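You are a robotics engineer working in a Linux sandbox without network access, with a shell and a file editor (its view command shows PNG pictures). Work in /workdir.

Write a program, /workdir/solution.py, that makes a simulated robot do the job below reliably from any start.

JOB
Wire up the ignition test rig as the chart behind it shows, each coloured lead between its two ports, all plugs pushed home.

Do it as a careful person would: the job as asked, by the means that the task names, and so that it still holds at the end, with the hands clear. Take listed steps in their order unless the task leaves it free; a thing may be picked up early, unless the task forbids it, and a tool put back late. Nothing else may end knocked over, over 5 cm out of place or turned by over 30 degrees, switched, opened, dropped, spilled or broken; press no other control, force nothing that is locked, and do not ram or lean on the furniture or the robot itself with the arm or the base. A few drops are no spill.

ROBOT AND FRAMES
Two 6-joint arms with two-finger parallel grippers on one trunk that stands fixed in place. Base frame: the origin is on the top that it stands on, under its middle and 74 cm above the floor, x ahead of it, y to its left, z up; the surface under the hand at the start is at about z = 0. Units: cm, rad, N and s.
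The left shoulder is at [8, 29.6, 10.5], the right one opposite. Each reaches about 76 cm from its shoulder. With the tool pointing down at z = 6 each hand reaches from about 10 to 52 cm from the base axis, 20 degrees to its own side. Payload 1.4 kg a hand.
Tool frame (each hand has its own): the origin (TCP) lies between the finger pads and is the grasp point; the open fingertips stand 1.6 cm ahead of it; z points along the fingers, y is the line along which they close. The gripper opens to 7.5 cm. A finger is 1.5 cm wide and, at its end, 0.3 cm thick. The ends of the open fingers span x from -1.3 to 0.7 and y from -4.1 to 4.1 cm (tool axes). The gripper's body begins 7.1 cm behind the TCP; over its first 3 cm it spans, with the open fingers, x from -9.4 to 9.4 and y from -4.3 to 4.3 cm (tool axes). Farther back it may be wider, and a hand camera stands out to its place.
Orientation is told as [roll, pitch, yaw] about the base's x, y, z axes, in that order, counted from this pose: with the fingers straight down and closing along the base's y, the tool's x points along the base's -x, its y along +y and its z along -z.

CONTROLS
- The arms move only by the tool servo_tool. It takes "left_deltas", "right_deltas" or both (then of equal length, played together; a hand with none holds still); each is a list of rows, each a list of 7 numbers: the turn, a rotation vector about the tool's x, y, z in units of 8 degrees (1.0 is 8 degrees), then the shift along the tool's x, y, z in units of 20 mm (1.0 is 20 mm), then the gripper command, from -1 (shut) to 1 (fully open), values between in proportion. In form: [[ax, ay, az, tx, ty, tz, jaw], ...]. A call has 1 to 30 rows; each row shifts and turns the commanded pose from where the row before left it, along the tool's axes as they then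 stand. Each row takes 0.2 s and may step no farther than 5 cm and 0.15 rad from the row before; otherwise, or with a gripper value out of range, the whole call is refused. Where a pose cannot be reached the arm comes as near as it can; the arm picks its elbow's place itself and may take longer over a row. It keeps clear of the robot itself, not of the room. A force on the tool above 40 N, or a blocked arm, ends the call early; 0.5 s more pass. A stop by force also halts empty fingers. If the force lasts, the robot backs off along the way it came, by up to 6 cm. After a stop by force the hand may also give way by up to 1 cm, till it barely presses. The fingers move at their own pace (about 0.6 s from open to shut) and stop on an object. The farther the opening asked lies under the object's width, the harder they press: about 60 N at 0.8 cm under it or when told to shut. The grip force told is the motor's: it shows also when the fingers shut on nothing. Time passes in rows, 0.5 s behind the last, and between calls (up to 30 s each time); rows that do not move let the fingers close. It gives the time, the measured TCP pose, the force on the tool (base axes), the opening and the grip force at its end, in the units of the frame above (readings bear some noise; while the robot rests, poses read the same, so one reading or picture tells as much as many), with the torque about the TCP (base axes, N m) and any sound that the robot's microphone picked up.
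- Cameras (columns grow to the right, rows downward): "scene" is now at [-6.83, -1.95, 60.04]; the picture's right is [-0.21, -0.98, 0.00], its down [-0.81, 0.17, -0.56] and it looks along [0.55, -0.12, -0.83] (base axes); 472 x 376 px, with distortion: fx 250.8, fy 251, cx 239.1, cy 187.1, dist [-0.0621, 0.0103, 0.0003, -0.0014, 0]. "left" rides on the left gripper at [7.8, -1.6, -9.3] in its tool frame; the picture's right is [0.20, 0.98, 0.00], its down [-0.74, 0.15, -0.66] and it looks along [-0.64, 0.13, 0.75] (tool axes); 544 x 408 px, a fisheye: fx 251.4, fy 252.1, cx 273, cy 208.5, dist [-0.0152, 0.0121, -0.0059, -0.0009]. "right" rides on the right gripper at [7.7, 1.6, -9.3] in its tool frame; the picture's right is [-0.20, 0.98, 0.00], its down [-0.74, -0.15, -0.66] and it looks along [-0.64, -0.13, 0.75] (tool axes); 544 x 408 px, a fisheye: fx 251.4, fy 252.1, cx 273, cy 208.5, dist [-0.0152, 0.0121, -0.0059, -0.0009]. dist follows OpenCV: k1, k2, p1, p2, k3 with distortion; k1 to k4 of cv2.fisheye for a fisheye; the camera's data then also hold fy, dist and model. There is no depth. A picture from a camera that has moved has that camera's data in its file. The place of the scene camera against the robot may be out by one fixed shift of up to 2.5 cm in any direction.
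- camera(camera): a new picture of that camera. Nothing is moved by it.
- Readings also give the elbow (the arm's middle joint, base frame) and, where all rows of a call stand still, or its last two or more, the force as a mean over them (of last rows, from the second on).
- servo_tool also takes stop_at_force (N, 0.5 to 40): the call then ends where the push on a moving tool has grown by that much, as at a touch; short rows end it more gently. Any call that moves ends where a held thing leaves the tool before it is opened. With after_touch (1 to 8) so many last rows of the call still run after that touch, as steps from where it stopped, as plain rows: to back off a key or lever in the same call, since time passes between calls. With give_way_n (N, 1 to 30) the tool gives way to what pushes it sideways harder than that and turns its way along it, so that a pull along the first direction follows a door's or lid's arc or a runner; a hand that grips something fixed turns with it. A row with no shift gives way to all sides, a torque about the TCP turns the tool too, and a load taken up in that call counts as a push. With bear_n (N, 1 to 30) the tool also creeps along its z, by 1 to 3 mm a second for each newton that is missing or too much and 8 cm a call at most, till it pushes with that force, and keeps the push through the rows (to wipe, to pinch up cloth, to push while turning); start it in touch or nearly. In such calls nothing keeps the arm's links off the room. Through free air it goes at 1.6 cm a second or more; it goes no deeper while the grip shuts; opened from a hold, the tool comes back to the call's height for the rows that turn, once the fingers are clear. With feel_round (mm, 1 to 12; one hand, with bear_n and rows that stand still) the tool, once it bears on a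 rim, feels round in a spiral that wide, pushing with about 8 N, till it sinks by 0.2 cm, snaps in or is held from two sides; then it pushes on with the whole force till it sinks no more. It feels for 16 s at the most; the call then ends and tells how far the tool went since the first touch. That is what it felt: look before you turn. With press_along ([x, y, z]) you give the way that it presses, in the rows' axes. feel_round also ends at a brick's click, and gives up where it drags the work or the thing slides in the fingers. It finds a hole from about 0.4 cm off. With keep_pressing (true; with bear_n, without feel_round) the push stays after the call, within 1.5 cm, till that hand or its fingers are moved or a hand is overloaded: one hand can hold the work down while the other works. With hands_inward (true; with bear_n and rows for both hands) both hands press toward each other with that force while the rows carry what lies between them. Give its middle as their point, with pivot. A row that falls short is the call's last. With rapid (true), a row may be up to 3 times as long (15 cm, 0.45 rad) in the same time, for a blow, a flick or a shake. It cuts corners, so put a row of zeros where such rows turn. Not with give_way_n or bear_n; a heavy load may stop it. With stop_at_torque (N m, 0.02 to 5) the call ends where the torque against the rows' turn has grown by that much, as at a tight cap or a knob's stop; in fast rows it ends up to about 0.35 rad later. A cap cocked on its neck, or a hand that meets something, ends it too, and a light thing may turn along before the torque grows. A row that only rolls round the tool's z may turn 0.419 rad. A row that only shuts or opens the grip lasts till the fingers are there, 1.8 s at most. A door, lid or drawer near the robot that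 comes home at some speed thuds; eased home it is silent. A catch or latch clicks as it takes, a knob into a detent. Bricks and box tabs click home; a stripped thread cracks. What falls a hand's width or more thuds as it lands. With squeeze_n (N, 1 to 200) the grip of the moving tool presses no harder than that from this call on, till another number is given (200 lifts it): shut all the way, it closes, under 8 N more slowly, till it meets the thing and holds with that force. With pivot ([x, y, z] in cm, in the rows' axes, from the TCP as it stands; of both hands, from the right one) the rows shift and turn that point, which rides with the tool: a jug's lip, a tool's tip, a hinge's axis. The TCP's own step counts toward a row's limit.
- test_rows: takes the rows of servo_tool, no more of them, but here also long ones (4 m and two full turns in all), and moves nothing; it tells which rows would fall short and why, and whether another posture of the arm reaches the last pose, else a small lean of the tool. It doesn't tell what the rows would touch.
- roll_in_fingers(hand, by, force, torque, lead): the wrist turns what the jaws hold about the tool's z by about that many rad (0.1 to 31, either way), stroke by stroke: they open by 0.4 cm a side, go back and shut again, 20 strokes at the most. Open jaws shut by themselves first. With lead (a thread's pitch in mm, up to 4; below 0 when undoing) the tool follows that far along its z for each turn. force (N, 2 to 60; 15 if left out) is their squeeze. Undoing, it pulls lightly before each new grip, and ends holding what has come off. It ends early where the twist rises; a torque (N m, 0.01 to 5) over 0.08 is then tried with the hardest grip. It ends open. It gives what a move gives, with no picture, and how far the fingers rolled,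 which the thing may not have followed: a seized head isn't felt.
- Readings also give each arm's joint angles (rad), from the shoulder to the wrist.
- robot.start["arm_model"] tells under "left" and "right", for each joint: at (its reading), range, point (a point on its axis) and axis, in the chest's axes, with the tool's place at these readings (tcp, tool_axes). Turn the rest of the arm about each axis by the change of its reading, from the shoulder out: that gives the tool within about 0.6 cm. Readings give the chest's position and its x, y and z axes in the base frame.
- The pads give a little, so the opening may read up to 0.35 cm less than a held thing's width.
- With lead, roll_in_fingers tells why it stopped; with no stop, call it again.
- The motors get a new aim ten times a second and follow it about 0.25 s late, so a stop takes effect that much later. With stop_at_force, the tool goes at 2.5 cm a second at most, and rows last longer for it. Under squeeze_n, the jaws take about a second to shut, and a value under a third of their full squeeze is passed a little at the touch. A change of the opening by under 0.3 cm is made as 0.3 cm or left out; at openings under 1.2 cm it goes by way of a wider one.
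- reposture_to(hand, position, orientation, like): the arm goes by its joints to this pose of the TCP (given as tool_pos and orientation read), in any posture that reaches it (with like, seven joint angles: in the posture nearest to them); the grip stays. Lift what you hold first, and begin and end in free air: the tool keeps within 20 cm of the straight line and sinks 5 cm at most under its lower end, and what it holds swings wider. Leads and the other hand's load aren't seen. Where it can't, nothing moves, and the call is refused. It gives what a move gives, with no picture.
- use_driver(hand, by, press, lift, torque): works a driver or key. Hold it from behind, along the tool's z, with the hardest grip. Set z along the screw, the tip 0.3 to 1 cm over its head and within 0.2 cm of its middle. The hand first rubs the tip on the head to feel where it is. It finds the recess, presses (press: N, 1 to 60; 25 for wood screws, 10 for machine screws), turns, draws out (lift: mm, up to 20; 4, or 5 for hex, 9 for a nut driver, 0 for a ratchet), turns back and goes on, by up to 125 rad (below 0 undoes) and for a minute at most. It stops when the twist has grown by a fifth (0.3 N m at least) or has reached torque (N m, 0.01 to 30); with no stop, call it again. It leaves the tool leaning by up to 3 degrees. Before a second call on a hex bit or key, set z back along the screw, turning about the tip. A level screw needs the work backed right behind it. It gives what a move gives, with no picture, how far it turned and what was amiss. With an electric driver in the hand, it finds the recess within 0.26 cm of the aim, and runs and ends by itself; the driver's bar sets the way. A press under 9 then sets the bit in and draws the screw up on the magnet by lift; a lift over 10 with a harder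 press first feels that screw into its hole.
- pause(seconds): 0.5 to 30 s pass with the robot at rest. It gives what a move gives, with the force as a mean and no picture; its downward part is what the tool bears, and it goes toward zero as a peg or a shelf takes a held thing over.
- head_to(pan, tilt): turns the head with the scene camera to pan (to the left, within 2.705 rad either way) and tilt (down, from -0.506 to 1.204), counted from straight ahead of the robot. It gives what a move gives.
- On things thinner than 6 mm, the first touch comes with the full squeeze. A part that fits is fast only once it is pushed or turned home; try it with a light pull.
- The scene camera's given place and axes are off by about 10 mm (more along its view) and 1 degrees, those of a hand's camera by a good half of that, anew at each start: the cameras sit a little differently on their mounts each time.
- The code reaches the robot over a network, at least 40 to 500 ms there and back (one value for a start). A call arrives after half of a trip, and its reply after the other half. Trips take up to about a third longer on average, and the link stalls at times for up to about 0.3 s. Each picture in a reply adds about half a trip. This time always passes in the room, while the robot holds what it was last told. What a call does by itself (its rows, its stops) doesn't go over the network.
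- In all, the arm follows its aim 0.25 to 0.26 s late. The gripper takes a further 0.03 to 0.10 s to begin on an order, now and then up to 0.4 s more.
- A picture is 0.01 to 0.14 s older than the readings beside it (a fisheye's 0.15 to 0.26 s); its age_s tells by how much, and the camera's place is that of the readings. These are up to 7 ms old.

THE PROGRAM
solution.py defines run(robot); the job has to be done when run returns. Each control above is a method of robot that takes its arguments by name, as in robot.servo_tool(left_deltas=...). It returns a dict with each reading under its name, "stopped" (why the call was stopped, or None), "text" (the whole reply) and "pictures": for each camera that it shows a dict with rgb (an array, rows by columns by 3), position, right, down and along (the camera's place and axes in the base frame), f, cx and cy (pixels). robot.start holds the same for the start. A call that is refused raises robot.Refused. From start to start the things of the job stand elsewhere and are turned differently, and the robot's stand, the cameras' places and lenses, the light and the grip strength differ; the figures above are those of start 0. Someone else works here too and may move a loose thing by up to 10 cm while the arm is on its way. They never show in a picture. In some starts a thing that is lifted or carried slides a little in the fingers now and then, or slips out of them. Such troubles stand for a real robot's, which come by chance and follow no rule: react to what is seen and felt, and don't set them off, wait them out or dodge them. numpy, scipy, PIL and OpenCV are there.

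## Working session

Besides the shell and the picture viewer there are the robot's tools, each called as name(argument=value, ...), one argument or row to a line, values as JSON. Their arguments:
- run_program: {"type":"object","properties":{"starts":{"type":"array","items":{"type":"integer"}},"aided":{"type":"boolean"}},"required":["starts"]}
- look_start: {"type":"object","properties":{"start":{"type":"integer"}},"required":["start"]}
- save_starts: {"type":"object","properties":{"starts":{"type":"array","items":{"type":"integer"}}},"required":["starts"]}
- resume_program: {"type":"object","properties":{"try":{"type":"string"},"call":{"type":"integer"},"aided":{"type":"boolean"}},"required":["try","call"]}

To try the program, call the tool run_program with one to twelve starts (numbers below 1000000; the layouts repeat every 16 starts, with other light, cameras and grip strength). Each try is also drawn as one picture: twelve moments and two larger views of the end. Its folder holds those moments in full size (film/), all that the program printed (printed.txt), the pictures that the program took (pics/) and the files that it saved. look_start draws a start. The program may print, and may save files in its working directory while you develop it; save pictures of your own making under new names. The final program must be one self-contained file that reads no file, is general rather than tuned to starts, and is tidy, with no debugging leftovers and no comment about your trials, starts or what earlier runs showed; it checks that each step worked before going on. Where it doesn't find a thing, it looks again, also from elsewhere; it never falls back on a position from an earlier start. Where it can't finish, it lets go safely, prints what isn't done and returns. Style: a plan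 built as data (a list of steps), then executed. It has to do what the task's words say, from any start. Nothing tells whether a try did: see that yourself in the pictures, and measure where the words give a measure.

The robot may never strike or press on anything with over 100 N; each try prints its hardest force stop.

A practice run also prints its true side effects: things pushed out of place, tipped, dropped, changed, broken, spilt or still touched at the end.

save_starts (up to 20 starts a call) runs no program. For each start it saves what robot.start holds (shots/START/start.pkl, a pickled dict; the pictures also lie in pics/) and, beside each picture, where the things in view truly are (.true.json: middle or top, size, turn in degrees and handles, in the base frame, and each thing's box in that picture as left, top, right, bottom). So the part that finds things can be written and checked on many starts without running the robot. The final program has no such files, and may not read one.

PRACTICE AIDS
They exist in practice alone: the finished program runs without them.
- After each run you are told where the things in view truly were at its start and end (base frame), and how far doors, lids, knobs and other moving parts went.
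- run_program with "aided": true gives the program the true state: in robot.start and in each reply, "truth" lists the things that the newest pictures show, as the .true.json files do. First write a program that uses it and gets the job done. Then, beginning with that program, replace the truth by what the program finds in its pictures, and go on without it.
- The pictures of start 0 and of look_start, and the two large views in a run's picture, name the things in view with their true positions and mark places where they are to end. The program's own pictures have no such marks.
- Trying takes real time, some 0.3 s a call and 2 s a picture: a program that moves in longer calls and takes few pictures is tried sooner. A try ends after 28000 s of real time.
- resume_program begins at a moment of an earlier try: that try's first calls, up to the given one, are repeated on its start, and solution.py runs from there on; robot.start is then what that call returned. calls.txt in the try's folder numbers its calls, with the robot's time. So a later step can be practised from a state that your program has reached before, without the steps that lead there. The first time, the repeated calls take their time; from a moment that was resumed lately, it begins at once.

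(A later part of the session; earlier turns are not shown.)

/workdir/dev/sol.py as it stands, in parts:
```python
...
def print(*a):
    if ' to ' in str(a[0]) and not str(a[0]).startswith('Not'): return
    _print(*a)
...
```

run_program(
  starts=[85,101,117,133,56,52,58,62,48,61,63,49],
  aided=true,
)

```text
start 85: the program ran to its end; ended at 1267 s after 891 calls; force stops 5, the hardest at 46 N; side effects: none; picture: runs/028_start85/film.png
truly, at the start (base frame, cm): red lead middle [10.3, -9.5, 0.3]; red plug middle [10.2, 0.2, 0.6], turned -55.0 degrees; red plug middle [20.1, -12.1, 0.6], turned -53.0 degrees; yellow lead middle [14.8, -17.8, 0.3]; yellow plug middle [21.2, -2.2, 0.6], turned -78.0 degrees; yellow plug middle [27.3, -30.2, 0.6], turned -84.0 degrees; green lead middle [40.4, -39.1, 0.2]; green plug middle [32.4, -23.3, 0.6], turned -33.0 degrees; green plug middle [56.8, -39.0, 0.6], turned -33.0 degrees; white lead middle [40.1, -33.0, 0.3]; white plug middle [40.4, -23.0, 0.6], turned -55.0 degrees; white plug middle [49.5, -36.2, 0.6], turned -55.0 degrees
truly, at the end (base frame, cm): red lead middle [16.8, -2.0, 2.8]; red plug middle [17.9, 6.7, 4.2], turned -46.0 degrees; red plug middle [25.7, -1.1, 4.2], turned -45.0 degrees; yellow lead middle [19.9, -2.2, 3.7]; yellow plug middle [15.1, 9.5, 4.2], turned -45.0 degrees; yellow plug middle [34.4, -9.8, 4.2], turned -45.0 degrees; green lead middle [42.7, -31.6, 1.8]; green plug middle [39.7, -15.1, 4.2], turned -45.0 degrees; green plug middle [57.9, -33.3, 4.2], turned -45.0 degrees; white lead middle [46.3, -31.6, 3.4]; white plug middle [47.3, -22.7, 4.2], turned -45.0 degrees; white plug middle [55.1, -30.5, 4.2], turned -44.0 degrees
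All leads are connected.
calls 892 pics 163 clock 1266.5 real 1762 troubles 7

start 101: the program ran to its end; ended at 1099 s after 729 calls; force stops 0; side effects: none; picture: runs/028_start101/film.png
truly, at the start (base frame, cm): red lead middle [10.3, -9.5, 0.3]; red plug middle [10.2, 0.2, 0.6], turned -55.0 degrees; red plug middle [20.1, -12.1, 0.6], turned -53.0 degrees; yellow lead middle [14.9, -17.7, 0.3]; yellow plug middle [21.2, -2.1, 0.6], turned -79.0 degrees; yellow plug middle [27.3, -30.2, 0.6], turned -84.0 degrees; green lead middle [40.4, -39.1, 0.2]; green plug middle [32.4, -23.3, 0.6], turned -33.0 degrees; green plug middle [56.8, -39.0, 0.6], turned -33.0 degrees; white lead middle [40.1, -33.0, 0.3]; white plug middle [40.4, -23.0, 0.6], turned -55.0 degrees; white plug middle [49.5, -36.2, 0.6], turned -55.0 degrees
truly, at the end (base frame, cm): red lead middle [17.0, -2.1, 3.0]; red plug middle [17.9, 6.7, 4.2], turned -46.0 degrees; red plug middle [25.7, -1.2, 4.2], turned -45.0 degrees; yellow lead middle [19.9, -2.3, 4.4]; yellow plug middle [15.1, 9.5, 4.2], turned -45.0 degrees; yellow plug middle [34.3, -9.7, 4.2], turned -47.0 degrees; green lead middle [42.7, -31.6, 1.9]; green plug middle [39.7, -15.1, 4.2], turned -45.0 degrees; green plug middle [57.9, -33.3, 4.2], turned -45.0 degrees; white lead middle [46.3, -31.6, 3.4]; white plug middle [47.3, -22.7, 4.2], turned -45.0 degrees; white plug middle [55.1, -30.5, 4.2], turned -44.0 degrees
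All leads are connected.
calls 730 pics 141 clock 1098.4 real 1347 troubles 4

start 117: the program ran to its end; ended at 882 s after 586 calls; force stops 0; side effects: none; picture: runs/028_start117/film.png
truly, at the start (base frame, cm): red lead middle [10.3, -9.5, 0.3]; red plug middle [10.2, 0.2, 0.6], turned -55.0 degrees; red plug middle [20.1, -12.1, 0.6], turned -53.0 degrees; yellow lead middle [14.9, -17.7, 0.3]; yellow plug middle [21.2, -2.1, 0.6], turned -79.0 degrees; yellow plug middle [27.3, -30.2, 0.6], turned -84.0 degrees; green lead middle [40.4, -39.1, 0.2]; green plug middle [32.4, -23.3, 0.6], turned -33.0 degrees; green plug middle [56.8, -39.0, 0.6], turned -33.0 degrees; white lead middle [40.1, -33.0, 0.3]; white plug middle [40.4, -23.0, 0.6], turned -55.0 degrees; white plug middle [49.5, -36.2, 0.6], turned -55.0 degrees
truly, at the end (base frame, cm): red lead middle [16.9, -2.2, 3.3]; red plug middle [17.9, 6.7, 4.2], turned -46.0 degrees; red plug middle [25.7, -1.1, 4.2], turned -45.0 degrees; yellow lead middle [18.5, -6.9, 1.7]; yellow plug middle [15.1, 9.5, 4.2], turned -45.0 degrees; yellow plug middle [34.4, -9.8, 4.2], turned -45.0 degrees; green lead middle [42.7, -31.6, 1.8]; green plug middle [39.7, -15.1, 4.2], turned -45.0 degrees; green plug middle [57.9, -33.3, 4.2], turned -45.0 degrees; white lead middle [46.3, -31.6, 3.4]; white plug middle [47.3, -22.7, 4.2], turned -45.0 degrees; white plug middle [55.1, -30.5, 4.2], turned -44.0 degrees
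All leads are connected.
calls 587 pics 118 clock 882.0 real 1072 troubles 1

start 133: the program ran to its end; ended at 863 s after 556 calls; force stops 0; side effects: none; picture: runs/028_start133/film.png
truly, at the start (base frame, cm): red lead middle [10.3, -9.5, 0.3]; red plug middle [10.2, 0.2, 0.6], turned -55.0 degrees; red plug middle [20.1, -12.1, 0.6], turned -53.0 degrees; yellow lead middle [14.8, -17.8, 0.3]; yellow plug middle [21.2, -2.2, 0.6], turned -78.0 degrees; yellow plug middle [27.3, -30.2, 0.6], turned -84.0 degrees; green lead middle [40.4, -39.1, 0.2]; green plug middle [32.4, -23.3, 0.6], turned -33.0 degrees; green plug middle [56.8, -39.0, 0.6], turned -33.0 degrees; white lead middle [40.1, -33.0, 0.3]; white plug middle [40.4, -23.0, 0.6], turned -55.0 degrees; white plug middle [49.5, -36.2, 0.6], turned -55.0 degrees
truly, at the end (base frame, cm): red lead middle [17.0, -2.0, 2.6]; red plug middle [17.9, 6.7, 4.2], turned -46.0 degrees; red plug middle [25.7, -1.1, 4.2], turned -45.0 degrees; yellow lead middle [18.3, -2.5, 2.6]; yellow plug middle [15.1, 9.5, 4.2], turned -45.0 degrees; yellow plug middle [34.3, -9.8, 4.2], turned -45.0 degrees; green lead middle [42.7, -31.6, 1.8]; green plug middle [39.7, -15.1, 4.2], turned -45.0 degrees; green plug middle [57.9, -33.3, 4.2], turned -45.0 degrees; white lead middle [46.3, -31.6, 3.4]; white plug middle [47.3, -22.7, 4.2], turned -45.0 degrees; white plug middle [55.1, -30.5, 4.2], turned -44.0 degrees
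All leads are connected.
calls 557 pics 110 clock 862.8 real 1115 troubles 1

start 56: the program ran to its end; ended at 756 s after 512 calls; force stops 0; side effects: none; picture: runs/028_start56/film.png
truly, at the start (base frame, cm): red lead middle [21.3, -27.7, 0.3]; red plug middle [16.0, -19.3, 0.6], turned -21.0 degrees; red plug middle [30.9, -25.1, 0.6], turned -21.0 degrees; yellow lead middle [15.3, -10.6, 0.2]; yellow plug middle [11.4, 6.1, 0.6], turned -45.0 degrees; yellow plug middle [32.0, -14.3, 0.6], turned -45.0 degrees; green lead middle [42.8, -40.6, 0.2]; green plug middle [37.2, -24.5, 0.6], turned -39.0 degrees; green plug middle [59.8, -42.7, 0.6], turned -39.0 degrees; white lead middle [42.8, -38.5, 0.3]; white plug middle [38.3, -29.7, 0.6], turned -26.0 degrees; white plug middle [52.6, -36.8, 0.6], turned -26.0 degrees
truly, at the end (base frame, cm): red lead middle [20.4, -5.7, 3.3]; red plug middle [21.5, 3.1, 4.2], turned -46.0 degrees; red plug middle [29.3, -4.7, 4.2], turned -45.0 degrees; yellow lead middle [21.7, -10.3, 1.8]; yellow plug middle [18.7, 5.9, 4.2], turned -45.0 degrees; yellow plug middle [37.9, -13.3, 4.2], turned -45.0 degrees; green lead middle [45.5, -34.6, 1.9]; green plug middle [43.3, -18.7, 4.2], turned -45.0 degrees; green plug middle [61.4, -36.8, 4.2], turned -45.0 degrees; white lead middle [49.8, -35.1, 3.3]; white plug middle [50.8, -26.2, 4.2], turned -45.0 degrees; white plug middle [58.6, -34.0, 4.2], turned -44.0 degrees
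All leads are connected.
calls 513 pics 103 clock 756.0 real 888 troubles 1

start 52: the program ran to its end; ended at 906 s after 580 calls; force stops 0; side effects: none; picture: runs/028_start52/film.png
truly, at the start (base frame, cm): red lead middle [24.0, -20.0, 0.3]; red plug middle [23.9, -10.2, 0.6], turned -51.0 degrees; red plug middle [33.9, -22.7, 0.6], turned -51.0 degrees; yellow lead middle [16.4, -20.9, 0.3]; yellow plug middle [19.2, -4.0, 0.6], turned -67.0 degrees; yellow plug middle [30.4, -30.8, 0.6], turned -67.0 degrees; green lead middle [30.3, -42.8, 0.2]; green plug middle [27.1, -26.0, 0.6], turned -47.0 degrees; green plug middle [46.8, -47.3, 0.6], turned -47.0 degrees; white lead middle [43.6, -35.9, 0.3]; white plug middle [43.0, -26.0, 0.6], turned -50.0 degrees; white plug middle [53.3, -38.2, 0.6], turned -50.0 degrees
truly, at the end (base frame, cm): red lead middle [19.7, -3.0, 3.8]; red plug middle [21.5, 3.1, 4.2], turned -46.0 degrees; red plug middle [29.2, -4.7, 4.2], turned -46.0 degrees; yellow lead middle [22.6, -11.5, 1.8]; yellow plug middle [18.7, 5.9, 4.2], turned -44.0 degrees; yellow plug middle [37.9, -13.3, 4.2], turned -45.0 degrees; green lead middle [45.6, -34.6, 1.8]; green plug middle [43.2, -18.7, 4.2], turned -45.0 degrees; green plug middle [61.4, -36.9, 4.2], turned -45.0 degrees; white lead middle [49.8, -35.1, 3.4]; white plug middle [50.8, -26.2, 4.2], turned -45.0 degrees; white plug middle [58.6, -34.0, 4.2], turned -44.0 degrees
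All leads are connected.
calls 581 pics 117 clock 905.7 real 1125 troubles 0

start 58: the program ran to its end; ended at 751 s after 483 calls; force stops 0; side effects: none; picture: runs/028_start58/film.png
truly, at the start (base frame, cm): red lead middle [18.2, -23.0, 0.4]; red plug middle [20.0, -13.1, 0.7], turned -63.0 degrees; red plug middle [27.2, -27.6, 0.6], turned -65.0 degrees; yellow lead middle [17.7, -14.1, 0.2]; yellow plug middle [16.1, 2.9, 0.6], turned -53.0 degrees; yellow plug middle [33.7, -20.1, 0.6], turned -52.0 degrees; green lead middle [43.3, -38.9, 0.2]; green plug middle [38.2, -22.6, 0.6], turned -40.0 degrees; green plug middle [60.3, -41.4, 0.6], turned -40.0 degrees; white lead middle [42.2, -36.3, 0.3]; white plug middle [39.6, -26.7, 0.6], turned -38.0 degrees; white plug middle [52.1, -36.6, 0.6], turned -38.0 degrees
truly, at the end (base frame, cm): red lead middle [20.4, -5.7, 3.3]; red plug middle [21.5, 3.1, 4.2], turned -45.0 degrees; red plug middle [29.3, -4.7, 4.2], turned -45.0 degrees; yellow lead middle [21.7, -10.3, 1.9]; yellow plug middle [18.7, 5.9, 4.2], turned -45.0 degrees; yellow plug middle [37.9, -13.3, 4.2], turned -45.0 degrees; green lead middle [45.5, -34.6, 1.9]; green plug middle [43.3, -18.7, 4.3], turned -45.0 degrees; green plug middle [61.4, -36.8, 4.2], turned -45.0 degrees; white lead middle [49.8, -35.1, 3.3]; white plug middle [50.8, -26.2, 4.2], turned -45.0 degrees; white plug middle [58.6, -34.0, 4.2], turned -44.0 degrees
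All leads are connected.
calls 484 pics 95 clock 751.0 real 869 troubles 0

start 62: the program ran to its end; ended at 774 s after 521 calls; force stops 0; side effects: none; picture: runs/028_start62/film.png
truly, at the start (base frame, cm): red lead middle [17.0, -20.0, 0.4]; red plug middle [21.3, -11.0, 0.6], turned -79.0 degrees; red plug middle [24.4, -26.7, 0.6], turned -79.0 degrees; yellow lead middle [18.4, -15.5, 0.2]; yellow plug middle [12.4, 0.6, 0.6], turned -38.0 degrees; yellow plug middle [35.4, -17.2, 0.6], turned -38.0 degrees; green lead middle [40.1, -42.9, 0.2]; green plug middle [37.2, -26.0, 0.6], turned -48.0 degrees; green plug middle [56.6, -47.6, 0.6], turned -48.0 degrees; white lead middle [50.7, -39.5, 0.3]; white plug middle [49.1, -29.6, 0.6], turned -45.0 degrees; white plug middle [60.5, -40.8, 0.6], turned -45.0 degrees
truly, at the end (base frame, cm): red lead middle [20.4, -5.7, 3.3]; red plug middle [21.5, 3.1, 4.2], turned -46.0 degrees; red plug middle [29.3, -4.7, 4.2], turned -45.0 degrees; yellow lead middle [21.7, -10.3, 1.8]; yellow plug middle [18.7, 5.9, 4.2], turned -45.0 degrees; yellow plug middle [37.9, -13.3, 4.2], turned -45.0 degrees; green lead middle [45.5, -34.6, 1.9]; green plug middle [43.3, -18.7, 4.2], turned -45.0 degrees; green plug middle [61.4, -36.8, 4.2], turned -45.0 degrees; white lead middle [49.8, -35.1, 3.3]; white plug middle [50.8, -26.2, 4.2], turned -45.0 degrees; white plug middle [58.6, -34.0, 4.2], turned -44.0 degrees
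All leads are connected.
calls 522 pics 98 clock 773.7 real 931 troubles 1

start 48: the program ran to its end; ended at 706 s after 462 calls; force stops 0; side effects: none; picture: runs/028_start48/film.png
truly, at the start (base frame, cm): red lead middle [15.0, -10.8, 0.4]; red plug middle [15.6, -1.2, 0.6], turned -58.0 degrees; red plug middle [24.1, -12.9, 0.7], turned -45.0 degrees; yellow lead middle [16.1, -11.9, 0.4]; yellow plug middle [12.3, 4.7, 0.6], turned -45.0 degrees; yellow plug middle [32.7, -15.4, 0.6], turned -46.0 degrees; green lead middle [35.4, -41.3, 0.2]; green plug middle [32.3, -24.5, 0.6], turned -47.0 degrees; green plug middle [51.9, -45.8, 0.6], turned -47.0 degrees; white lead middle [48.7, -40.1, 0.3]; white plug middle [45.3, -30.7, 0.6], turned -33.0 degrees; white plug middle [58.7, -39.5, 0.6], turned -33.0 degrees
truly, at the end (base frame, cm): red lead middle [20.6, -5.7, 2.8]; red plug middle [21.5, 3.1, 4.2], turned -45.0 degrees; red plug middle [29.3, -4.7, 4.2], turned -45.0 degrees; yellow lead middle [22.2, -9.5, 2.5]; yellow plug middle [18.7, 5.9, 4.2], turned -45.0 degrees; yellow plug middle [37.9, -13.3, 4.2], turned -45.0 degrees; green lead middle [45.4, -34.6, 1.9]; green plug middle [43.3, -18.7, 4.2], turned -45.0 degrees; green plug middle [61.4, -36.8, 4.2], turned -46.0 degrees; white lead middle [49.8, -35.1, 3.3]; white plug middle [50.8, -26.2, 4.2], turned -45.0 degrees; white plug middle [58.6, -34.0, 4.2], turned -45.0 degrees
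All leads are connected.
calls 463 pics 95 clock 705.8 real 857 troubles 0

start 61: the program ran to its end; ended at 726 s after 485 calls; force stops 0; side effects: none; picture: runs/028_start61/film.png
truly, at the start (base frame, cm): red lead middle [19.2, -21.5, 0.3]; red plug middle [17.7, -11.6, 0.6], turned -45.0 degrees; red plug middle [29.4, -23.4, 0.6], turned -51.0 degrees; yellow lead middle [18.7, -13.3, 0.2]; yellow plug middle [14.4, 3.3, 0.6], turned -43.0 degrees; yellow plug middle [35.5, -16.6, 0.6], turned -44.0 degrees; green lead middle [45.2, -41.8, 0.2]; green plug middle [42.4, -25.0, 0.6], turned -49.0 degrees; white lead middle [39.0, -32.4, 0.4]; white plug middle [38.2, -22.6, 0.6], turned -50.0 degrees; white plug middle [48.8, -34.5, 0.6], turned -49.0 degrees
truly, at the end (base frame, cm): red lead middle [20.4, -5.7, 3.3]; red plug middle [21.5, 3.1, 4.2], turned -46.0 degrees; red plug middle [29.3, -4.7, 4.2], turned -45.0 degrees; yellow lead middle [21.7, -10.3, 1.8]; yellow plug middle [18.7, 5.9, 4.2], turned -45.0 degrees; yellow plug middle [37.9, -13.3, 4.2], turned -45.0 degrees; green lead middle [45.5, -34.6, 1.9]; green plug middle [43.3, -18.7, 4.2], turned -45.0 degrees; green plug middle [61.4, -36.9, 4.2], turned -45.0 degrees; white lead middle [49.8, -35.1, 3.4]; white plug middle [50.8, -26.2, 4.2], turned -45.0 degrees; white plug middle [58.6, -34.0, 4.2], turned -44.0 degrees
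All leads are connected.
calls 486 pics 96 clock 725.6 real 856 troubles 0

start 63: the program ran to its end; ended at 850 s after 531 calls; force stops 0; side effects: none; picture: runs/028_start63/film.png
truly, at the start (base frame, cm): red lead middle [16.9, -14.3, 0.3]; red plug middle [13.0, -5.0, 0.6], turned -31.0 degrees; red plug middle [26.8, -13.3, 0.6], turned -30.0 degrees; yellow lead middle [15.2, -13.7, 0.2]; yellow plug middle [11.1, 3.0, 0.6], turned -43.0 degrees; yellow plug middle [32.1, -17.0, 0.6], turned -44.0 degrees; green lead middle [41.5, -44.4, 0.2]; green plug middle [37.7, -27.8, 0.6], turned -45.0 degrees; green plug middle [58.1, -48.3, 0.6], turned -45.0 degrees; white lead middle [42.3, -40.5, 0.3]; white plug middle [41.0, -30.6, 0.6], turned -46.0 degrees; white plug middle [52.1, -42.1, 0.6], turned -46.0 degrees
truly, at the end (base frame, cm): red lead middle [20.4, -5.7, 3.3]; red plug middle [21.5, 3.1, 4.2], turned -46.0 degrees; red plug middle [29.3, -4.7, 4.2], turned -45.0 degrees; yellow lead middle [21.7, -10.3, 1.8]; yellow plug middle [18.7, 5.9, 4.2], turned -45.0 degrees; yellow plug middle [37.9, -13.3, 4.2], turned -45.0 degrees; green lead middle [45.5, -34.6, 1.9]; green plug middle [43.3, -18.7, 4.2], turned -45.0 degrees; green plug middle [61.4, -36.9, 4.2], turned -45.0 degrees; white lead middle [49.8, -35.1, 3.4]; white plug middle [50.8, -26.2, 4.2], turned -45.0 degrees; white plug middle [58.6, -34.0, 4.2], turned -44.0 degrees
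All leads are connected.
calls 532 pics 102 clock 849.4 real 954 troubles 1

start 49: the program ran to its end; ended at 669 s after 482 calls; force stops 0; side effects: none; picture: runs/028_start49/film.png
truly, at the start (base frame, cm): red lead middle [21.8, -18.5, 0.3]; red plug middle [24.7, -9.0, 0.6], turned -71.0 degrees; red plug middle [30.2, -23.9, 0.6], turned -70.0 degrees; yellow lead middle [15.8, -9.4, 0.3]; yellow plug middle [12.1, 6.6, 0.6], turned -47.0 degrees; yellow plug middle [32.2, -11.5, 0.6], turned -37.0 degrees; green lead middle [45.3, -43.6, 0.2]; green plug middle [38.4, -27.9, 0.6], turned -34.0 degrees; green plug middle [62.5, -44.1, 0.6], turned -34.0 degrees; white lead middle [44.0, -40.9, 0.3]; white plug middle [43.9, -30.9, 0.6], turned -53.0 degrees; white plug middle [53.6, -43.7, 0.6], turned -53.0 degrees
truly, at the end (base frame, cm): red lead middle [20.4, -5.7, 3.4]; red plug middle [21.5, 3.1, 4.2], turned -46.0 degrees; red plug middle [29.3, -4.7, 4.2], turned -45.0 degrees; yellow lead middle [21.8, -10.3, 1.8]; yellow plug middle [18.7, 5.9, 4.2], turned -45.0 degrees; yellow plug middle [37.9, -13.3, 4.2], turned -45.0 degrees; green lead middle [45.5, -34.6, 1.8]; green plug middle [43.3, -18.7, 4.2], turned -45.0 degrees; green plug middle [61.4, -36.9, 4.2], turned -45.0 degrees; white lead middle [49.8, -35.1, 3.3]; white plug middle [50.8, -26.2, 4.2], turned -45.0 degrees; white plug middle [58.6, -34.0, 4.2], turned -44.0 degrees
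All leads are connected.
calls 483 pics 98 clock 669.2 real 839 troubles 0
```

```bash
cd /workdir/dev; python sm.py '028*' | cut -c1-900
```

```text
028_start48 clean: 11/-0.03 11/0.03 17/-0.04 14/-0.10 14/-0.03 14/-0.01 17/-0.05
   y:OUT @366 pick(-35 -4 17 grip 40 10 0) p snap17 gap=-0.08 
028_start49 yellow-first clean: 11/-0.03 11/0.03 20/-0.06 17/-0.04 17/0.01 17/-0.06 20/-0.01
   g:UNIT @141 pick(35 -5 9 grip 40 -10 -20) p snap14 gap=-0.14 
028_start52 clean: 14/-0.02 14/-0.00 20/0.02 14/-0.12 14/-0.02 20/0.10 20/-0.06
   y:OUT @371 pick(-23 -7 -7) p p p p snap11 gap=-0.15 
028_start56 clean: 11/-0.04 14/0.01 11/-0.15 17/-0.03 20/-0.05
   r:BATT @252 pick(-14 -20 22 grip 40 0 20) p snap14 gap=0.00 
   r:PLUS @297 pick(-7 -10 -55) !307:the port is out of reach lay(-16.00,-7.00) @325 pick(-11 -5 -8) p snap14 gap=-0.00 
   y:OUT @422 pick(-35 -6 23 grip 40 10 0) p snap17 gap=-0.05 
028_start58 clean: 11/0.05 14/-0.00 17/0.01 17/0.03 23/-0.06
   g:UNIT @143 pick(31 -5 3 grip 40 -10 0) p snap14 gap=-0.09 
   r:BATT @244 pick(-16 -13 -18 grip 40 0 -20) p snap14 gap=-0.05 
   y:OUT @340 pick(-30 -5 -6 grip 40 0 20) p snap17 gap=-0.06 
028_start61 clean: 14/-0.02 20/-0.02 14/-0.11 20/-0.00 17/-0.07 20/-0.08
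   w:PLUG @84 pick(7 -7 31) blocked p snap14 gap=-0.00 
   r:BATT @251 pick(-19 -14 -0 grip 40 0 -20) p snap17 gap=-0.04 
028_start62 clean: 14/-0.07 17/0.02 17/-0.02 14/-0.08 23/-0.04 20/-0.06 17/-0.04
   r:PLUS @293 pick(-10 -17 -88) flanked p !311:the plug has slid in the fingers lay(-16.00,-7.00) @329 pick(-11 -5 -3) p snap14 gap=-0.01 
028_start63 clean: 11/-0.04 17/-0.00 23/-0.09 11/-0.09 14/-0.06 23/-0.02 23/-0.10
   y:OUT @405 pick(-34 -8 15 grip 25 0 0) !415:the plug has to be taken anew lay(-30.00,-8.50) @443 pick(-29 -7 -0) p snap20 gap=-0.22 
028_start85 yellow-first clean: 17/-0.07 17/0.00 14/-0.13 20/-0.06
   y:OUT @272 pick(-18 -5 -33) roll40 p snap14 gap=-0.07 
   y:FEED @330 pick(2 -22 -73 grip 40 -10 0) p p p p STOPright hand): the force on the tool passed its limit at 40 N (the readings are from after t !415:the arm was stopped STOPright hand): the force on the tool passed its limit at 45 N (the readings are from after t !417:the arm was stopped gap=0.82 regrip52/0 snap23 STOPright hand): the force on the tool passed its limit at 40 N (the readings are from after t gap=0.00 
   r:BATT @458 pick(-28 -11 -11 grip 25 0 0) !468:the plug has to be taken anew lay(-25.00,-7.00) @489 pick(-25 -6 -8) p snap23 gap=0.03 
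   r:PLUS @535 pick(-8 -11 -52) !538:the plug is gone @574 pick(-8 -11 -52) p p !642:another lead is caught on the plug lay(-16.00,-7.00) @660 pick(-12 -4 -0) p gap=0.30 regrip52/0 STOPright hand): the force on the tool passed its limit at 46 N (the readings are from after t !715:the plug does not go home lay(-14.00,-8.50) 
   r:PLUS @751 pick(-13 -6 -2) p gap=0.28 regrip52/0 STOPright hand): the force on the tool passed its limit at 45 N (the readings are from after t !804:the plug does not go home lay(-16.00,-7.00) @822 pick(-13 -5 5) p snap20 gap=0.03 
028_start101 yellow-first clean: 14/-0.02 11/-0.02 14/-0.10 17/-0.01
   y:OUT @281 pick(-18 -5 -32) roll30 p STOPreach, approached as far as the arm can: row 1 (row 1: the arm would meet the robot's body !299:the arm was stopped lay(-25.00,-7.00) @346 pick(-24 -5 -6) roll40 p snap14 gap=-0.05 
   y:FEED @398 pick(1 -22 -72 grip 40 -10 0) p !412:the plug has slid in the fingers lay(-3.80,-7.00) @430 pick(-3 -6 0) p snap23 gap=-0.10 
   r:BATT @482 pick(-28 -11 -10 grip 25 0 0) !493:the plug has to be taken anew lay(-25.00,-7.00) @520 pick(-24 -7 -19 grip 40 0 20) p snap20 gap=0.03 
   r:PLUS @594 pick(-8 -11 -93) !597:the plug is gone @633 pick(-8 -11 -71) p snap17 gap=0.06 
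028_start117 yellow-first clean: 14/-0.03 17/-0.02 14/-0.12 17/-0.05 17/-0.00
   y:OUT @293 pick(-18 -5 -32) roll40 p snap14 gap=-0.08 
   y:FEED @359 pick(2 -22 -71 grip 40 0 -20) p snap17 gap=-0.06 
   r:BATT @420 pick(-28 -11 -11 grip 40 10 20) !430:the port is out of reach lay(-26.00,-8.50) @450 pick(-25 -8 -6) p snap20 gap=-0.05 
028_start133 yellow-first clean: 17/-0.08 14/0.01 14/-0.14 20/-0.05
   y:OUT @248 pick(-18 -5 -33) roll40 p snap11 gap=-0.04 
   y:FEED @308 pick(2 -22 -70 grip 40 0 -20) p snap20 gap=-0.08 
   r:BATT @374 pick(-28 -11 -11 grip 40 20 0) p snap14 gap=-0.02 
   r:PLUS @425 pick(-9 -11 -48) !438:another lead is caught on the plug lay(-16.00,-7.00) @463 pick(-13 -5 0) p snap11 gap=-0.02 
```

```bash
cd /workdir/dev; awk '$1>=326 && $1<=450' ../runs/028_start85/notes.txt | grep -v "settle\|   look\|cand" | cut -c1-190
```

```text
 330 PICK yellow [2.37 -22.42] -73.36 grip [ 40 -10   0]
 331    plug [0.94 -22.96 0.60] [-0.00 -0.00 -76.03] truth [1.78 -22.99 0.60] -116.00 90
 334       touch 4 -0.24 stopped in row 11 
 336 closed 1.06
 339 DRAWN -2.00
 341 CARRY 0
 342    match yellow level 0.38 coarse [-0.01 0.03 -0.23] [-5.21 0.01] like 1.45
 342    moved 4.03 3.01
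 342    depth 0.27
 342    plug [-1.96 -5.35 4.58] [-3.01 -0.11 -0.02] truth [-2.08 -5.26 4.40] -45.00 89
 342 probe 0
 343    held 43.08 -0.65 -0.21
 345    match yellow level 0.42 coarse [-0.01 0.01 -0.04] [-1.31 -0.00] like 1.60
 345    moved 0.19 -0.52
 345    plug [-3.73 -3.44 4.13] [0.31 0.13 -0.19] truth [-3.82 -3.33 4.00] -45.00 92
 345    held 43.08 -0.65 -0.21
 347    match yellow level 0.44 coarse [-0.01 0.01 -0.03] [-0.97 0.01] like 1.56
 347    moved 0.07 -0.61
 347    plug [-3.79 -3.12 4.21] [-0.12 -0.01 0.01] truth [-3.82 -3.05 4.10] -45.00 92
 349       in 0.20 [-0.07 -0.44 -0.17] [-0.93 0.21 -0.10]
 350       in 0.60 [-0.04 -0.49 -0.35] [-1.62 0.35 -0.11]
 351    push 4 False [0.04 -1.31 -0.23] [-1.11 0.13 -0.18] 1.06 [-0.60 -0.50 -2.10]
 352    push 8 False [0.03 -1.19 -0.07] [-0.59 0.12 -0.01] 1.06 [-6.30 -2.80 -4.10]
 353    match yellow level 0.44 coarse [-0.01 0.01 -0.04] [3.46 0.00] like 1.62
 353    moved 0.64 -5.90
 353    plug [-3.89 -2.69 3.95] [-0.88 0.05 0.10] truth [-3.96 -2.62 3.90] -45.00 97
 354    push 0 False [0.00 -1.51 -0.31] [-1.22 0.21 0.04] 1.06 [1.60 3.70 -4.30]
 354 probe 0
 355    held 43.08 -0.65 -0.21
 357    match yellow level 0.38 coarse [-0.00 0.01 -0.03] [-6.41 0.01] like 1.56
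 357    moved 0.16 5.24
 357    plug [-3.74 -3.37 4.45] [0.68 0.12 -0.18] truth [-3.82 -3.33 4.20] -45.00 87
 357    held 43.08 -0.65 -0.21
 361    match yellow level 0.41 coarse [-0.00 0.01 -0.03] [-6.69 0.01] like 1.60
 361    moved 0.18 5.40
 361    plug [-3.83 -3.17 4.19] [-0.08 0.18 -0.09] truth [-3.89 -3.12 3.90] -45.00 86
 368       in 0.20 [-0.07 -0.52 -0.12] [-1.14 0.03 -0.09]
 369       in 0.60 [-0.02 -0.88 -0.21] [-2.17 0.26 -0.19]
 370    push 4 False [0.01 -1.63 0.12] [-2.73 0.42 0.12] 1.06 [-5.00 -4.70 0.00]
 371    push 8 False [-0.01 -1.56 0.21] [-2.57 0.57 -0.22] 1.06 [-8.90 -6.40 0.50]
 372    match yellow level 0.41 coarse [-0.00 0.01 -0.03] [-6.28 0.01] like 1.61
 372    moved 0.28 5.20
 372    plug [-3.83 -3.15 4.20] [-2.76 0.54 -0.23] truth [-3.89 -3.12 3.90] -46.00 83
 373    push 0 False [-0.01 -1.86 0.10] [-2.90 0.40 -0.34] 1.06 [0.50 -0.90 -1.40]
 373 probe -0.40
 374    held 43.08 -0.65 -0.21
 381    match yellow level 0.46 coarse [-0.01 0.01 -0.03] [-0.91 0.00] like 1.62
 381    moved 0.09 -2.46
 381    plug [-4.02 -3.59 3.71] [-0.85 0.49 0.17] truth [-4.11 -3.47 3.60] -45.00 92
 381    held 43.08 -0.65 -0.21
 383    match yellow level 0.43 coarse [-0.01 0.01 -0.02] [-0.53 0.01] like 1.62
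 383    moved 0.10 -1.28
 383    plug [-3.74 -3.19 3.81] [-0.20 0.07 -0.37] truth [-3.75 -3.12 3.70] -46.00 93
 390       in 0.20 [-0.07 -0.54 -0.21] [-1.23 0.30 0.21]
 391       in 0.60 [-0.10 -0.89 -0.18] [-2.27 0.11 -0.16]
 392    push 4 False [-0.12 -1.67 0.02] [-2.73 0.27 -0.45] 1.06 [-6.00 -3.50 0.50]
 393    push 8 False [-0.16 -1.60 0.10] [-2.61 0.34 -0.09] 1.06 [-9.40 -7.50 2.20]
 394    match yellow level 0.40 coarse [-0.00 0.01 -0.03] [-0.94 0.00] like 1.67
 394    moved 0.03 -2.49
 394    plug [-3.90 -3.18 3.73] [-2.86 0.29 -0.19] truth [-3.96 -3.04 3.60] -45.00 90
 395    push 0 False [-0.07 -1.90 -0.05] [-3.24 0.06 -0.31] 1.06 [-2.10 -2.00 -0.60]
 395 probe 0.40
 396    held 43.08 -0.65 -0.21
 399    match yellow level 0.42 coarse [-0.01 0.01 -0.03] [-0.92 0.01] like 1.62
 399    moved 0.17 -1.14
 399    plug [-3.90 -3.22 4.73] [0.41 0.15 0.15] truth [-3.96 -3.19 4.60] -45.00 93
 399    held 43.08 -0.65 -0.21
 402    match yellow level 0.45 coarse [-0.01 0.01 -0.03] [-0.98 0.01] like 1.62
 402    moved 0.11 -1.07
 402    plug [-3.88 -3.18 4.55] [-0.20 0.19 0.15] truth [-3.96 -3.04 4.40] -45.00 93
 409       in 0.20 [-0.06 -0.51 -0.08] [-1.25 0.21 0.27]
 410       in 0.60 [-0.08 -0.67 -0.21] [-1.65 0.43 0.34]
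 411    push 4 False [-0.02 -1.33 0.02] [-2.64 0.55 -0.27] 1.06 [-2.90 -2.30 -2.80]
 412    push 8 False [-0.02 -0.98 0.21] [-2.18 0.58 -0.06] 1.06 [-7.40 -4.00 -4.30]
 413    match yellow level 0.44 coarse [-0.00 0.01 -0.03] [-4.67 0.01] like 1.63
 413    moved 0.16 3.08
 413    plug [-3.89 -2.49 4.60] [-2.43 0.58 0.06] truth [-3.95 -2.48 4.40] -45.00 86
 414    push 0 False [0.01 -1.22 -0.04] [-2.88 0.52 -0.04] 1.06 [0.80 1.30 -0.80]
 415 STOP ['stopped in row 7 (right hand): the force on the tool passed its limit at 40 N (the readings are from after the stop); the commanded pose is now the measured one']
 415 TROUBLE the arm was stopped
 417 STOP ['stopped in row 2 (right hand): the force on the tool passed its limit at 45 N (the readings are from after the stop); the commanded pose is now the measured one']
 417 TROUBLE the arm was stopped
 423    match yellow level 1.06 coarse [0.00 -0.57 -0.00] [-0.10 -5.80] like 0.97
 423    plug [-3.80 -2.12 4.22] [-0.10 -2.79 -0.33] truth [-3.95 -2.48 4.10] -45.00 92
 423 INSPECT yellow UNIT FEED 0.82
 425 REGRIP 52 0
 429 closed 1.12
 430    push 8 False [0.13 -0.63 0.14] [0.35 0.16 0.05] 1.10 [-0.70 -0.80 -5.50]
 431    push 14 False [-0.05 -0.35 0.22] [0.23 0.20 0.27] 1.10 [-8.90 -5.80 -2.20]
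 432    push 19 False [-0.05 -0.05 0.30] [0.22 0.28 0.24] 1.10 [-13.00 -9.20 -1.90]
 433    push 23 True [-0.04 0.23 0.37] [-0.01 0.46 0.41] 1.10 [-17.90 -14.60 3.20]
 434 STOP ['stopped in row 3 (right hand): the force on the tool passed its limit at 40 N (the readings are from after the stop); the commanded pose is now the measured one']
 435    push 0 True [-0.03 -0.07 0.03] [-0.29 0.03 0.15] 1.10 [-1.90 -3.00 6.50]
 441    match yellow level 1.05 coarse [-0.00 0.11 -0.00] [-0.35 -0.48] like 0.98
 441    plug [-3.79 -1.30 4.21] [-0.10 2.22 0.23] truth [-3.94 -1.77 4.20] -45.00 92
 441 INSPECT yellow UNIT FEED 0.00
 444 INSPECT red KEY BATT None
```

```bash
cd /workdir/dev; awk '$1>=368 && $1<=480' ../runs/028_start52/notes.txt | grep -v "settle\|   look\|cand" | cut -c1-190
```

```text
 371 PICK yellow [-23.71 -7.86] -7.73 grip [40  0  0]
 374    plug [-23.59 -7.77 0.60] [-0.00 -0.00 -10.62] truth [-24.10 -7.73 0.60] -54.00 90
 376       touch 4 0.28 stopped in row 9 (
 378 closed 1.09
 380 DRAWN -3.00
 382 CARRY 0
 383    match yellow level 0.36 coarse [0.01 -0.01 0.12] [-2.28 0.02] like 1.52
 383    moved 2.19 1.79
 383    depth -0.49
 383    plug [-29.12 -6.06 4.90] [-2.57 -0.90 0.08] truth [-29.54 -5.39 4.60] -45.00 90
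 383 probe 0
 384    held 42.53 0.24 -0.35
 387    match yellow level 0.40 coarse [-0.00 0.00 -0.01] [-2.31 0.00] like 1.59
 387    moved 0.37 -0.09
 387    plug [-31.12 -3.26 4.47] [0.31 0.23 -0.02] truth [-31.37 -2.56 4.00] -45.00 92
 387    held 42.53 0.24 -0.35
 390    match yellow level 0.38 coarse [-0.00 0.00 -0.01] [-2.59 0.00] like 1.60
 390    moved 0.33 0.17
 390    plug [-31.06 -3.16 4.22] [-0.13 -0.02 -0.14] truth [-31.37 -2.42 3.80] -45.00 92
 397       in 0.20 [0.06 -0.50 -0.13] [-1.24 -0.24 0.17]
 398       in 0.60 [0.00 -0.85 -0.29] [-2.39 -0.59 0.39]
 399    push 4 False [-0.07 -1.61 0.08] [-2.73 -2.56 0.07] 1.09 [-2.50 -3.00 -1.20]
 400    push 8 False [-0.03 -1.55 0.13] [-3.01 -2.83 -0.03] 1.09 [-6.20 -4.60 2.40]
 401    match yellow level 0.41 coarse [-0.00 -0.00 -0.03] [-1.63 0.01] like 1.55
 401    moved 0.30 -0.05
 401    plug [-31.01 -2.91 4.38] [-3.05 -2.81 -0.08] truth [-31.52 -2.42 3.80] -44.00 89
 402    push 0 False [-0.09 -1.67 0.05] [-3.07 -2.36 0.38] 1.09 [-2.10 -6.50 0.10]
 402 probe 0
 403    held 42.53 0.24 -0.35
 406    match yellow level 0.40 coarse [-0.00 -0.00 -0.01] [-2.33 0.01] like 1.61
 406    moved 0.39 0.00
 406    plug [-31.06 -3.30 4.33] [-0.04 0.35 0.07] truth [-31.37 -2.56 3.90] -45.00 92
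 406    held 42.53 0.24 -0.35
 408    match yellow level 0.40 coarse [-0.00 0.00 -0.01] [-2.81 0.01] like 1.60
 408    moved 0.38 0.12
 408    plug [-31.02 -3.16 4.27] [-0.13 0.29 -0.14] truth [-31.44 -2.49 3.80] -45.00 92
 415       in 0.20 [0.02 -0.49 -0.15] [-1.18 -0.38 0.29]
 416       in 0.60 [0.01 -0.84 -0.25] [-1.93 -0.67 0.31]
 417    push 4 False [-0.06 -1.61 0.05] [-3.01 -2.44 0.31] 1.09 [-4.10 -3.70 1.30]
 418    push 8 False [-0.05 -1.55 0.08] [-2.90 -2.43 0.13] 1.09 [-5.50 -4.50 0.20]
 419    match yellow level 0.39 coarse [0.00 0.00 0.03] [-2.56 0.00] like 1.56
 419    moved 0.32 -0.22
 419    plug [-31.06 -2.91 4.31] [-2.95 -2.40 0.05] truth [-31.52 -2.42 3.70] -44.00 89
 420    push 0 False [-0.17 -1.69 0.05] [-3.01 -2.36 0.50] 1.09 [-0.50 -2.30 1.40]
 420 probe -0.40
 421    held 42.53 0.24 -0.35
 424    match yellow level 0.39 coarse [-0.00 0.00 -0.01] [-2.15 0.01] like 1.59
 424    moved 0.44 0.24
 424    plug [-31.05 -3.29 3.85] [0.34 0.17 -0.16] truth [-31.37 -2.56 3.40] -45.00 92
 424    held 42.53 0.24 -0.35
 427    match yellow level 0.38 coarse [0.00 -0.00 -0.03] [-1.83 0.01] like 1.57
 427    moved 0.52 0.23
 427    plug [-31.03 -3.17 3.83] [-0.18 -0.21 0.01] truth [-31.30 -2.49 3.40] -45.00 92
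 434       in 0.20 [0.14 -0.51 -0.02] [-1.18 -0.50 -0.06]
 435       in 0.60 [0.10 -0.86 -0.22] [-2.10 -0.37 0.29]
 436    push 4 False [0.05 -1.60 0.09] [-3.00 -2.49 0.50] 1.09 [-4.40 -2.60 0.10]
 437    push 8 False [0.06 -1.52 0.15] [-3.30 -2.31 0.25] 1.09 [-7.00 -5.20 3.00]
 438    match yellow level 0.41 coarse [0.00 -0.00 -0.03] [-1.69 0.01] like 1.55
 438    moved 0.36 -0.11
 438    plug [-30.99 -2.95 3.71] [-3.66 -1.91 0.30] truth [-31.44 -2.49 3.40] -44.00 88
 439    push 0 False [-0.05 -1.70 -0.03] [-3.50 -2.16 0.78] 1.09 [-0.30 -3.20 -1.50]
 439 probe 0.40
 440    held 42.53 0.24 -0.35
 443    match yellow level 0.39 coarse [0.00 0.00 0.00] [-2.39 0.01] like 1.52
 443    moved 0.50 0.74
 443    plug [-30.96 -3.39 4.77] [0.20 -0.20 -0.07] truth [-31.30 -2.63 4.60] -45.00 92
 443    held 42.53 0.24 -0.35
 450    match yellow level 0.38 coarse [-0.00 -0.00 -0.03] [-2.53 0.01] like 1.55
 450    moved 0.46 0.65
 450    plug [-31.07 -3.23 4.66] [-0.22 -0.12 0.03] truth [-31.44 -2.49 4.50] -44.00 92
 457       in 0.20 [0.09 -0.37 -0.17] [-1.33 -0.38 0.08]
 458       in 0.60 [0.07 -0.47 -0.20] [-1.34 -0.51 -0.03]
 459    push 4 False [-0.01 -1.14 0.02] [-2.94 -2.20 -0.11] 1.09 [0.40 2.40 -6.90]
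 460    push 8 False [0.07 -0.77 0.03] [-2.54 -2.16 -0.20] 1.09 [-2.10 1.60 -4.20]
 461    match yellow level 0.40 coarse [-0.00 0.00 -0.01] [-2.19 0.01] like 1.53
 461    moved 0.54 0.73
 461    plug [-31.09 -2.19 4.40] [-2.84 -2.76 0.21] truth [-31.44 -1.64 4.30] -44.00 89
 462    push 11 True [-0.09 -0.28 0.16] [-2.10 -1.69 -0.50] 1.09 [-4.10 1.50 -4.90]
 463    push 14 True [-0.08 -0.17 0.17] [-3.07 -1.86 -0.42] 1.09 [-10.20 -10.80 0.10]
 464    push 0 True [-0.14 -0.45 0.04] [-3.24 -1.74 0.27] 1.09 [-1.50 -1.40 1.40]
 470    match yellow level 0.81 coarse [0.00 0.45 0.00] [0.18 6.70] like 0.95
 470    plug [-30.94 -1.15 4.23] [0.12 -2.50 -0.06] truth [-31.44 -1.08 4.20] -44.00 89
 470 INSPECT yellow KEY OUT -0.15
 473 INSPECT yellow UNIT FEED None
 479 PICK yellow [7.04 -9.70] -53.48 grip [40  0  0]
 480    plug [7.31 -9.69 0.60] [-0.00 0.00 -53.40] truth [6.66 -9.68 0.70] -98.00 83
```

```bash
cd /workdir/dev; cat y12.py; cat > y20.py <<'E'
import glob,re,sys
import numpy as np
np.set_printoptions(suppress=True,precision=2,linewidth=200)
D=[];B=[]
for d in sorted(sum([glob.glob('/workdir/runs/'+a) for a in sys.argv[1:]],[])):
    N=[re.sub(r'[\[\]]',' ',l).split() for l in open(d+'/notes.txt')]; N=[w for w in N if len(w)>1]
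    def home(n):
        for m in range(n,len(N)):
            if N[m][1]=='INSPECT' and N[m][-1]!='None' and float(N[m][-1])<.12 and 'truth' in N[m-1]: return np.array(N[m-1][9:12],float),N[m][2][0]+N[m][4],float(N[m-1][2])
        return None,None,None
    for n,w in enumerate(N):
        if w[1]=='depth' and 'truth' in N[n+1]:
            h,name,x=home(n); p=N[n+1]
            if h is None or abs(float(p[2])-x)>3: continue
            est=np.array(p[2:5],float); tr=np.array(p[9:12],float)
            D.append((d[-12:],w[0],name,float(w[2]),round(tr[1]-h[1]-(est[1]+1.3),2),round(tr[2]-h[2]-(est[2]-4.22),2)))
        if w[1]=='push' and w[2]=='8' and N[n-1][1]=='push' and N[n-1][2]=='4' and w[3]=='False':
            p=[x for x in N[n:n+8] if x[1]=='plug' and 'truth' in x]; h,name,x=home(n)
            if p and h is not None and abs(float(p[0][2])-x)<1: B.append((d[-12:],w[0],name,round(-float(p[0][3])-1.3,2),round(h[1]-float(p[0][10]),2)))
if D:
    A=np.array([x[3:] for x in D]); print(len(A),'depth',np.quantile(A[:,0],[0,.05,.25,.5,.75,.95,1]),'err y',np.quantile(A[:,1],[0,.05,.25,.5,.75,.95,1]),'z',np.quantile(A[:,2],[0,.05,.25,.5,.75,.95,1]))
    for x in D:
        if abs(x[3])>.3 or abs(x[4])>.3: print(x)
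print('blocked',[b for b in B if b[4]>1.15])
I=np.array([b[3:] for b in B if b[4]<=1.15]); print('in',len(I),np.quantile(I[:,0],[0,.5,.9,.97,1]),np.quantile(I[:,1],[0,.5,.9,.97,1]),np.quantile(I[:,0]-I[:,1],[0,.03,.5,.97,1]))
E
python y20.py '028*'; python y20.py '02[2357]*'
```

```text
import pickle,sys
from multiprocessing import Pool
from sol import *
import sol,sol_old
np.set_printoptions(suppress=True,linewidth=200,precision=2)
K=eval(sys.argv[1])
C=[c for c in pickle.load(open('/tmp/held.pkl','rb')) if c['k'] in K and '020_start9' not in c['run']]
def err(p,c):
    if p is None: return np.full(5,np.nan)
    e=np.r_[place(inverse(p),c['centre'])-(0,0.2,0), np.degrees(np.arcsin(p[2,1]))+(90-c['tilt'])]
    return np.r_[e,e[2]-2.5*np.radians(e[3])]
def one(c):
    v=View(c['pic']); v.pose=c['pose']; col=c['colour']; g=c['hand']@between_pads(c['held0']); sol.NOTES.clear()
    p=find_held(v,col,g); like=float(sol.NOTES[-1].split()[-1])+10*(len(sol.NOTES)-1)
    if p is not None:
        mv=np.linalg.norm(v.pixels(place(p,-1.3*AHEAD))-v.pixels(place(c['hand']@c['held0'],-1.3*AHEAD)))
        p=check_depth(v,col,p) if c['k']==0 or mv>=1 else c['hand']@c['held0']
    return np.r_[err(p,c),like,err(c['est'],c)]
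with Pool(2) as P: E=np.array(P.map(one,C,4))
for e in(E[:,:5],E[:,6:]): print('none',np.isnan(e[:,0]).sum(),'of',len(e),'along',(np.abs(e[:,1]-.05)>.5).sum(),'tip',(np.abs(e[:,4]+.04)>.3).sum(),np.nanmedian(e,0),np.nanquantile(np.abs(e-np.nanmedian(e,0)),.9,axis=0))
print('like',np.quantile(E[:,5],[0,.02,.05,.5]))
for c,e in zip(C,E):
    if not(abs(e[1]-.05)<.5 and abs(e[4]+.04)<.3 and 1.15<e[5]<5): print(c['run'][1:],c['i'],c['k'],c['colour'][0],e[[1,3,4,5]],'old',e[[7,9,10]])
103 depth [-0.51 -0.34 -0.14 -0.06  0.03  0.19  0.28] err y [-0.46 -0.31 -0.17 -0.08  0.03  0.15  0.56] z [-0.28 -0.14 -0.08 -0.04 -0.01  0.03  0.07]
('028_start101', '411', 'yFEED', -0.51, np.float64(0.31), np.float64(-0.03))
('028_start117', '505', 'rPLUS', -0.24, np.float64(-0.33), np.float64(-0.03))
('/028_start49', '50', 'wSPARK', -0.4, np.float64(0.01), np.float64(0.0))
('/028_start49', '347', 'rBATT', -0.13, np.float64(-0.31), np.float64(-0.12))
('/028_start49', '402', 'rPLUS', -0.34, np.float64(-0.36), np.float64(-0.03))
('/028_start52', '383', 'yOUT', -0.49, np.float64(0.45), np.float64(-0.28))
('/028_start52', '490', 'yFEED', -0.34, np.float64(-0.16), np.float64(-0.01))
('/028_start56', '307', 'rPLUS', -0.5, np.float64(-0.06), np.float64(-0.02))
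('/028_start61', '313', 'rPLUS', -0.27, np.float64(-0.31), np.float64(-0.04))
('/028_start62', '310', 'rPLUS', -0.39, np.float64(-0.46), np.float64(0.07))
('/028_start63', '254', 'rBATT', -0.29, np.float64(-0.39), np.float64(-0.08))
('/028_start85', '342', 'yFEED', 0.27, np.float64(0.56), np.float64(-0.16))
blocked [('/028_start52', '400', 'yOUT', 1.61, np.float64(1.34)), ('/028_start52', '418', 'yOUT', 1.61, np.float64(1.34)), ('/028_start52', '437', 'yOUT', 1.65, np.float64(1.41)), ('/028_start85', '371', 'yFEED', 1.85, np.float64(1.35)), ('/028_start85', '393', 'yFEED', 1.88, np.float64(1.27))]
in 98 [0.08 0.51 0.68 0.85 1.39] [0.35 0.57 0.77 0.85 0.92] [-0.42 -0.31 -0.1   0.17  0.54]
blocked [('/022_start12', '170', 'gCOIL', 1.38, np.float64(1.41)), ('/022_start12', '185', 'gCOIL', 1.38, np.float64(1.41)), ('s/022_start9', '365', 'rPLUS', 1.01, np.float64(1.28)), ('/025_start16', '387', 'rPLUS', 1.27, np.float64(1.34)), ('/025_start16', '403', 'rPLUS', 1.27, np.float64(1.34)), ('/025_start16', '420', 'rPLUS', 1.26, np.float64(1.34)), ('/025_start16', '433', 'rPLUS', 1.23, np.float64(1.34)), ('/025_start16', '448', 'rPLUS', 1.26, np.float64(1.34)), ('/025_start16', '468', 'rPLUS', 1.27, np.float64(1.41)), ('/025_start17', '181', 'gUNIT', 1.25, np.float64(1.41)), ('/025_start21', '373', 'yFEED', 1.88, np.float64(1.35)), ('/025_start26', '273', 'rBATT', 1.11, np.float64(1.41)), ('/025_start26', '288', 'rBATT', 0.95, np.float64(1.2)), ('/027_start53', '517', 'yFEED', 2.17, np.float64(1.42))]
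in 236 [0.03 0.49 0.7  0.84 1.42] [0.21 0.57 0.74 0.85 1.06] [-0.65 -0.42 -0.1   0.2   0.9 ]
```

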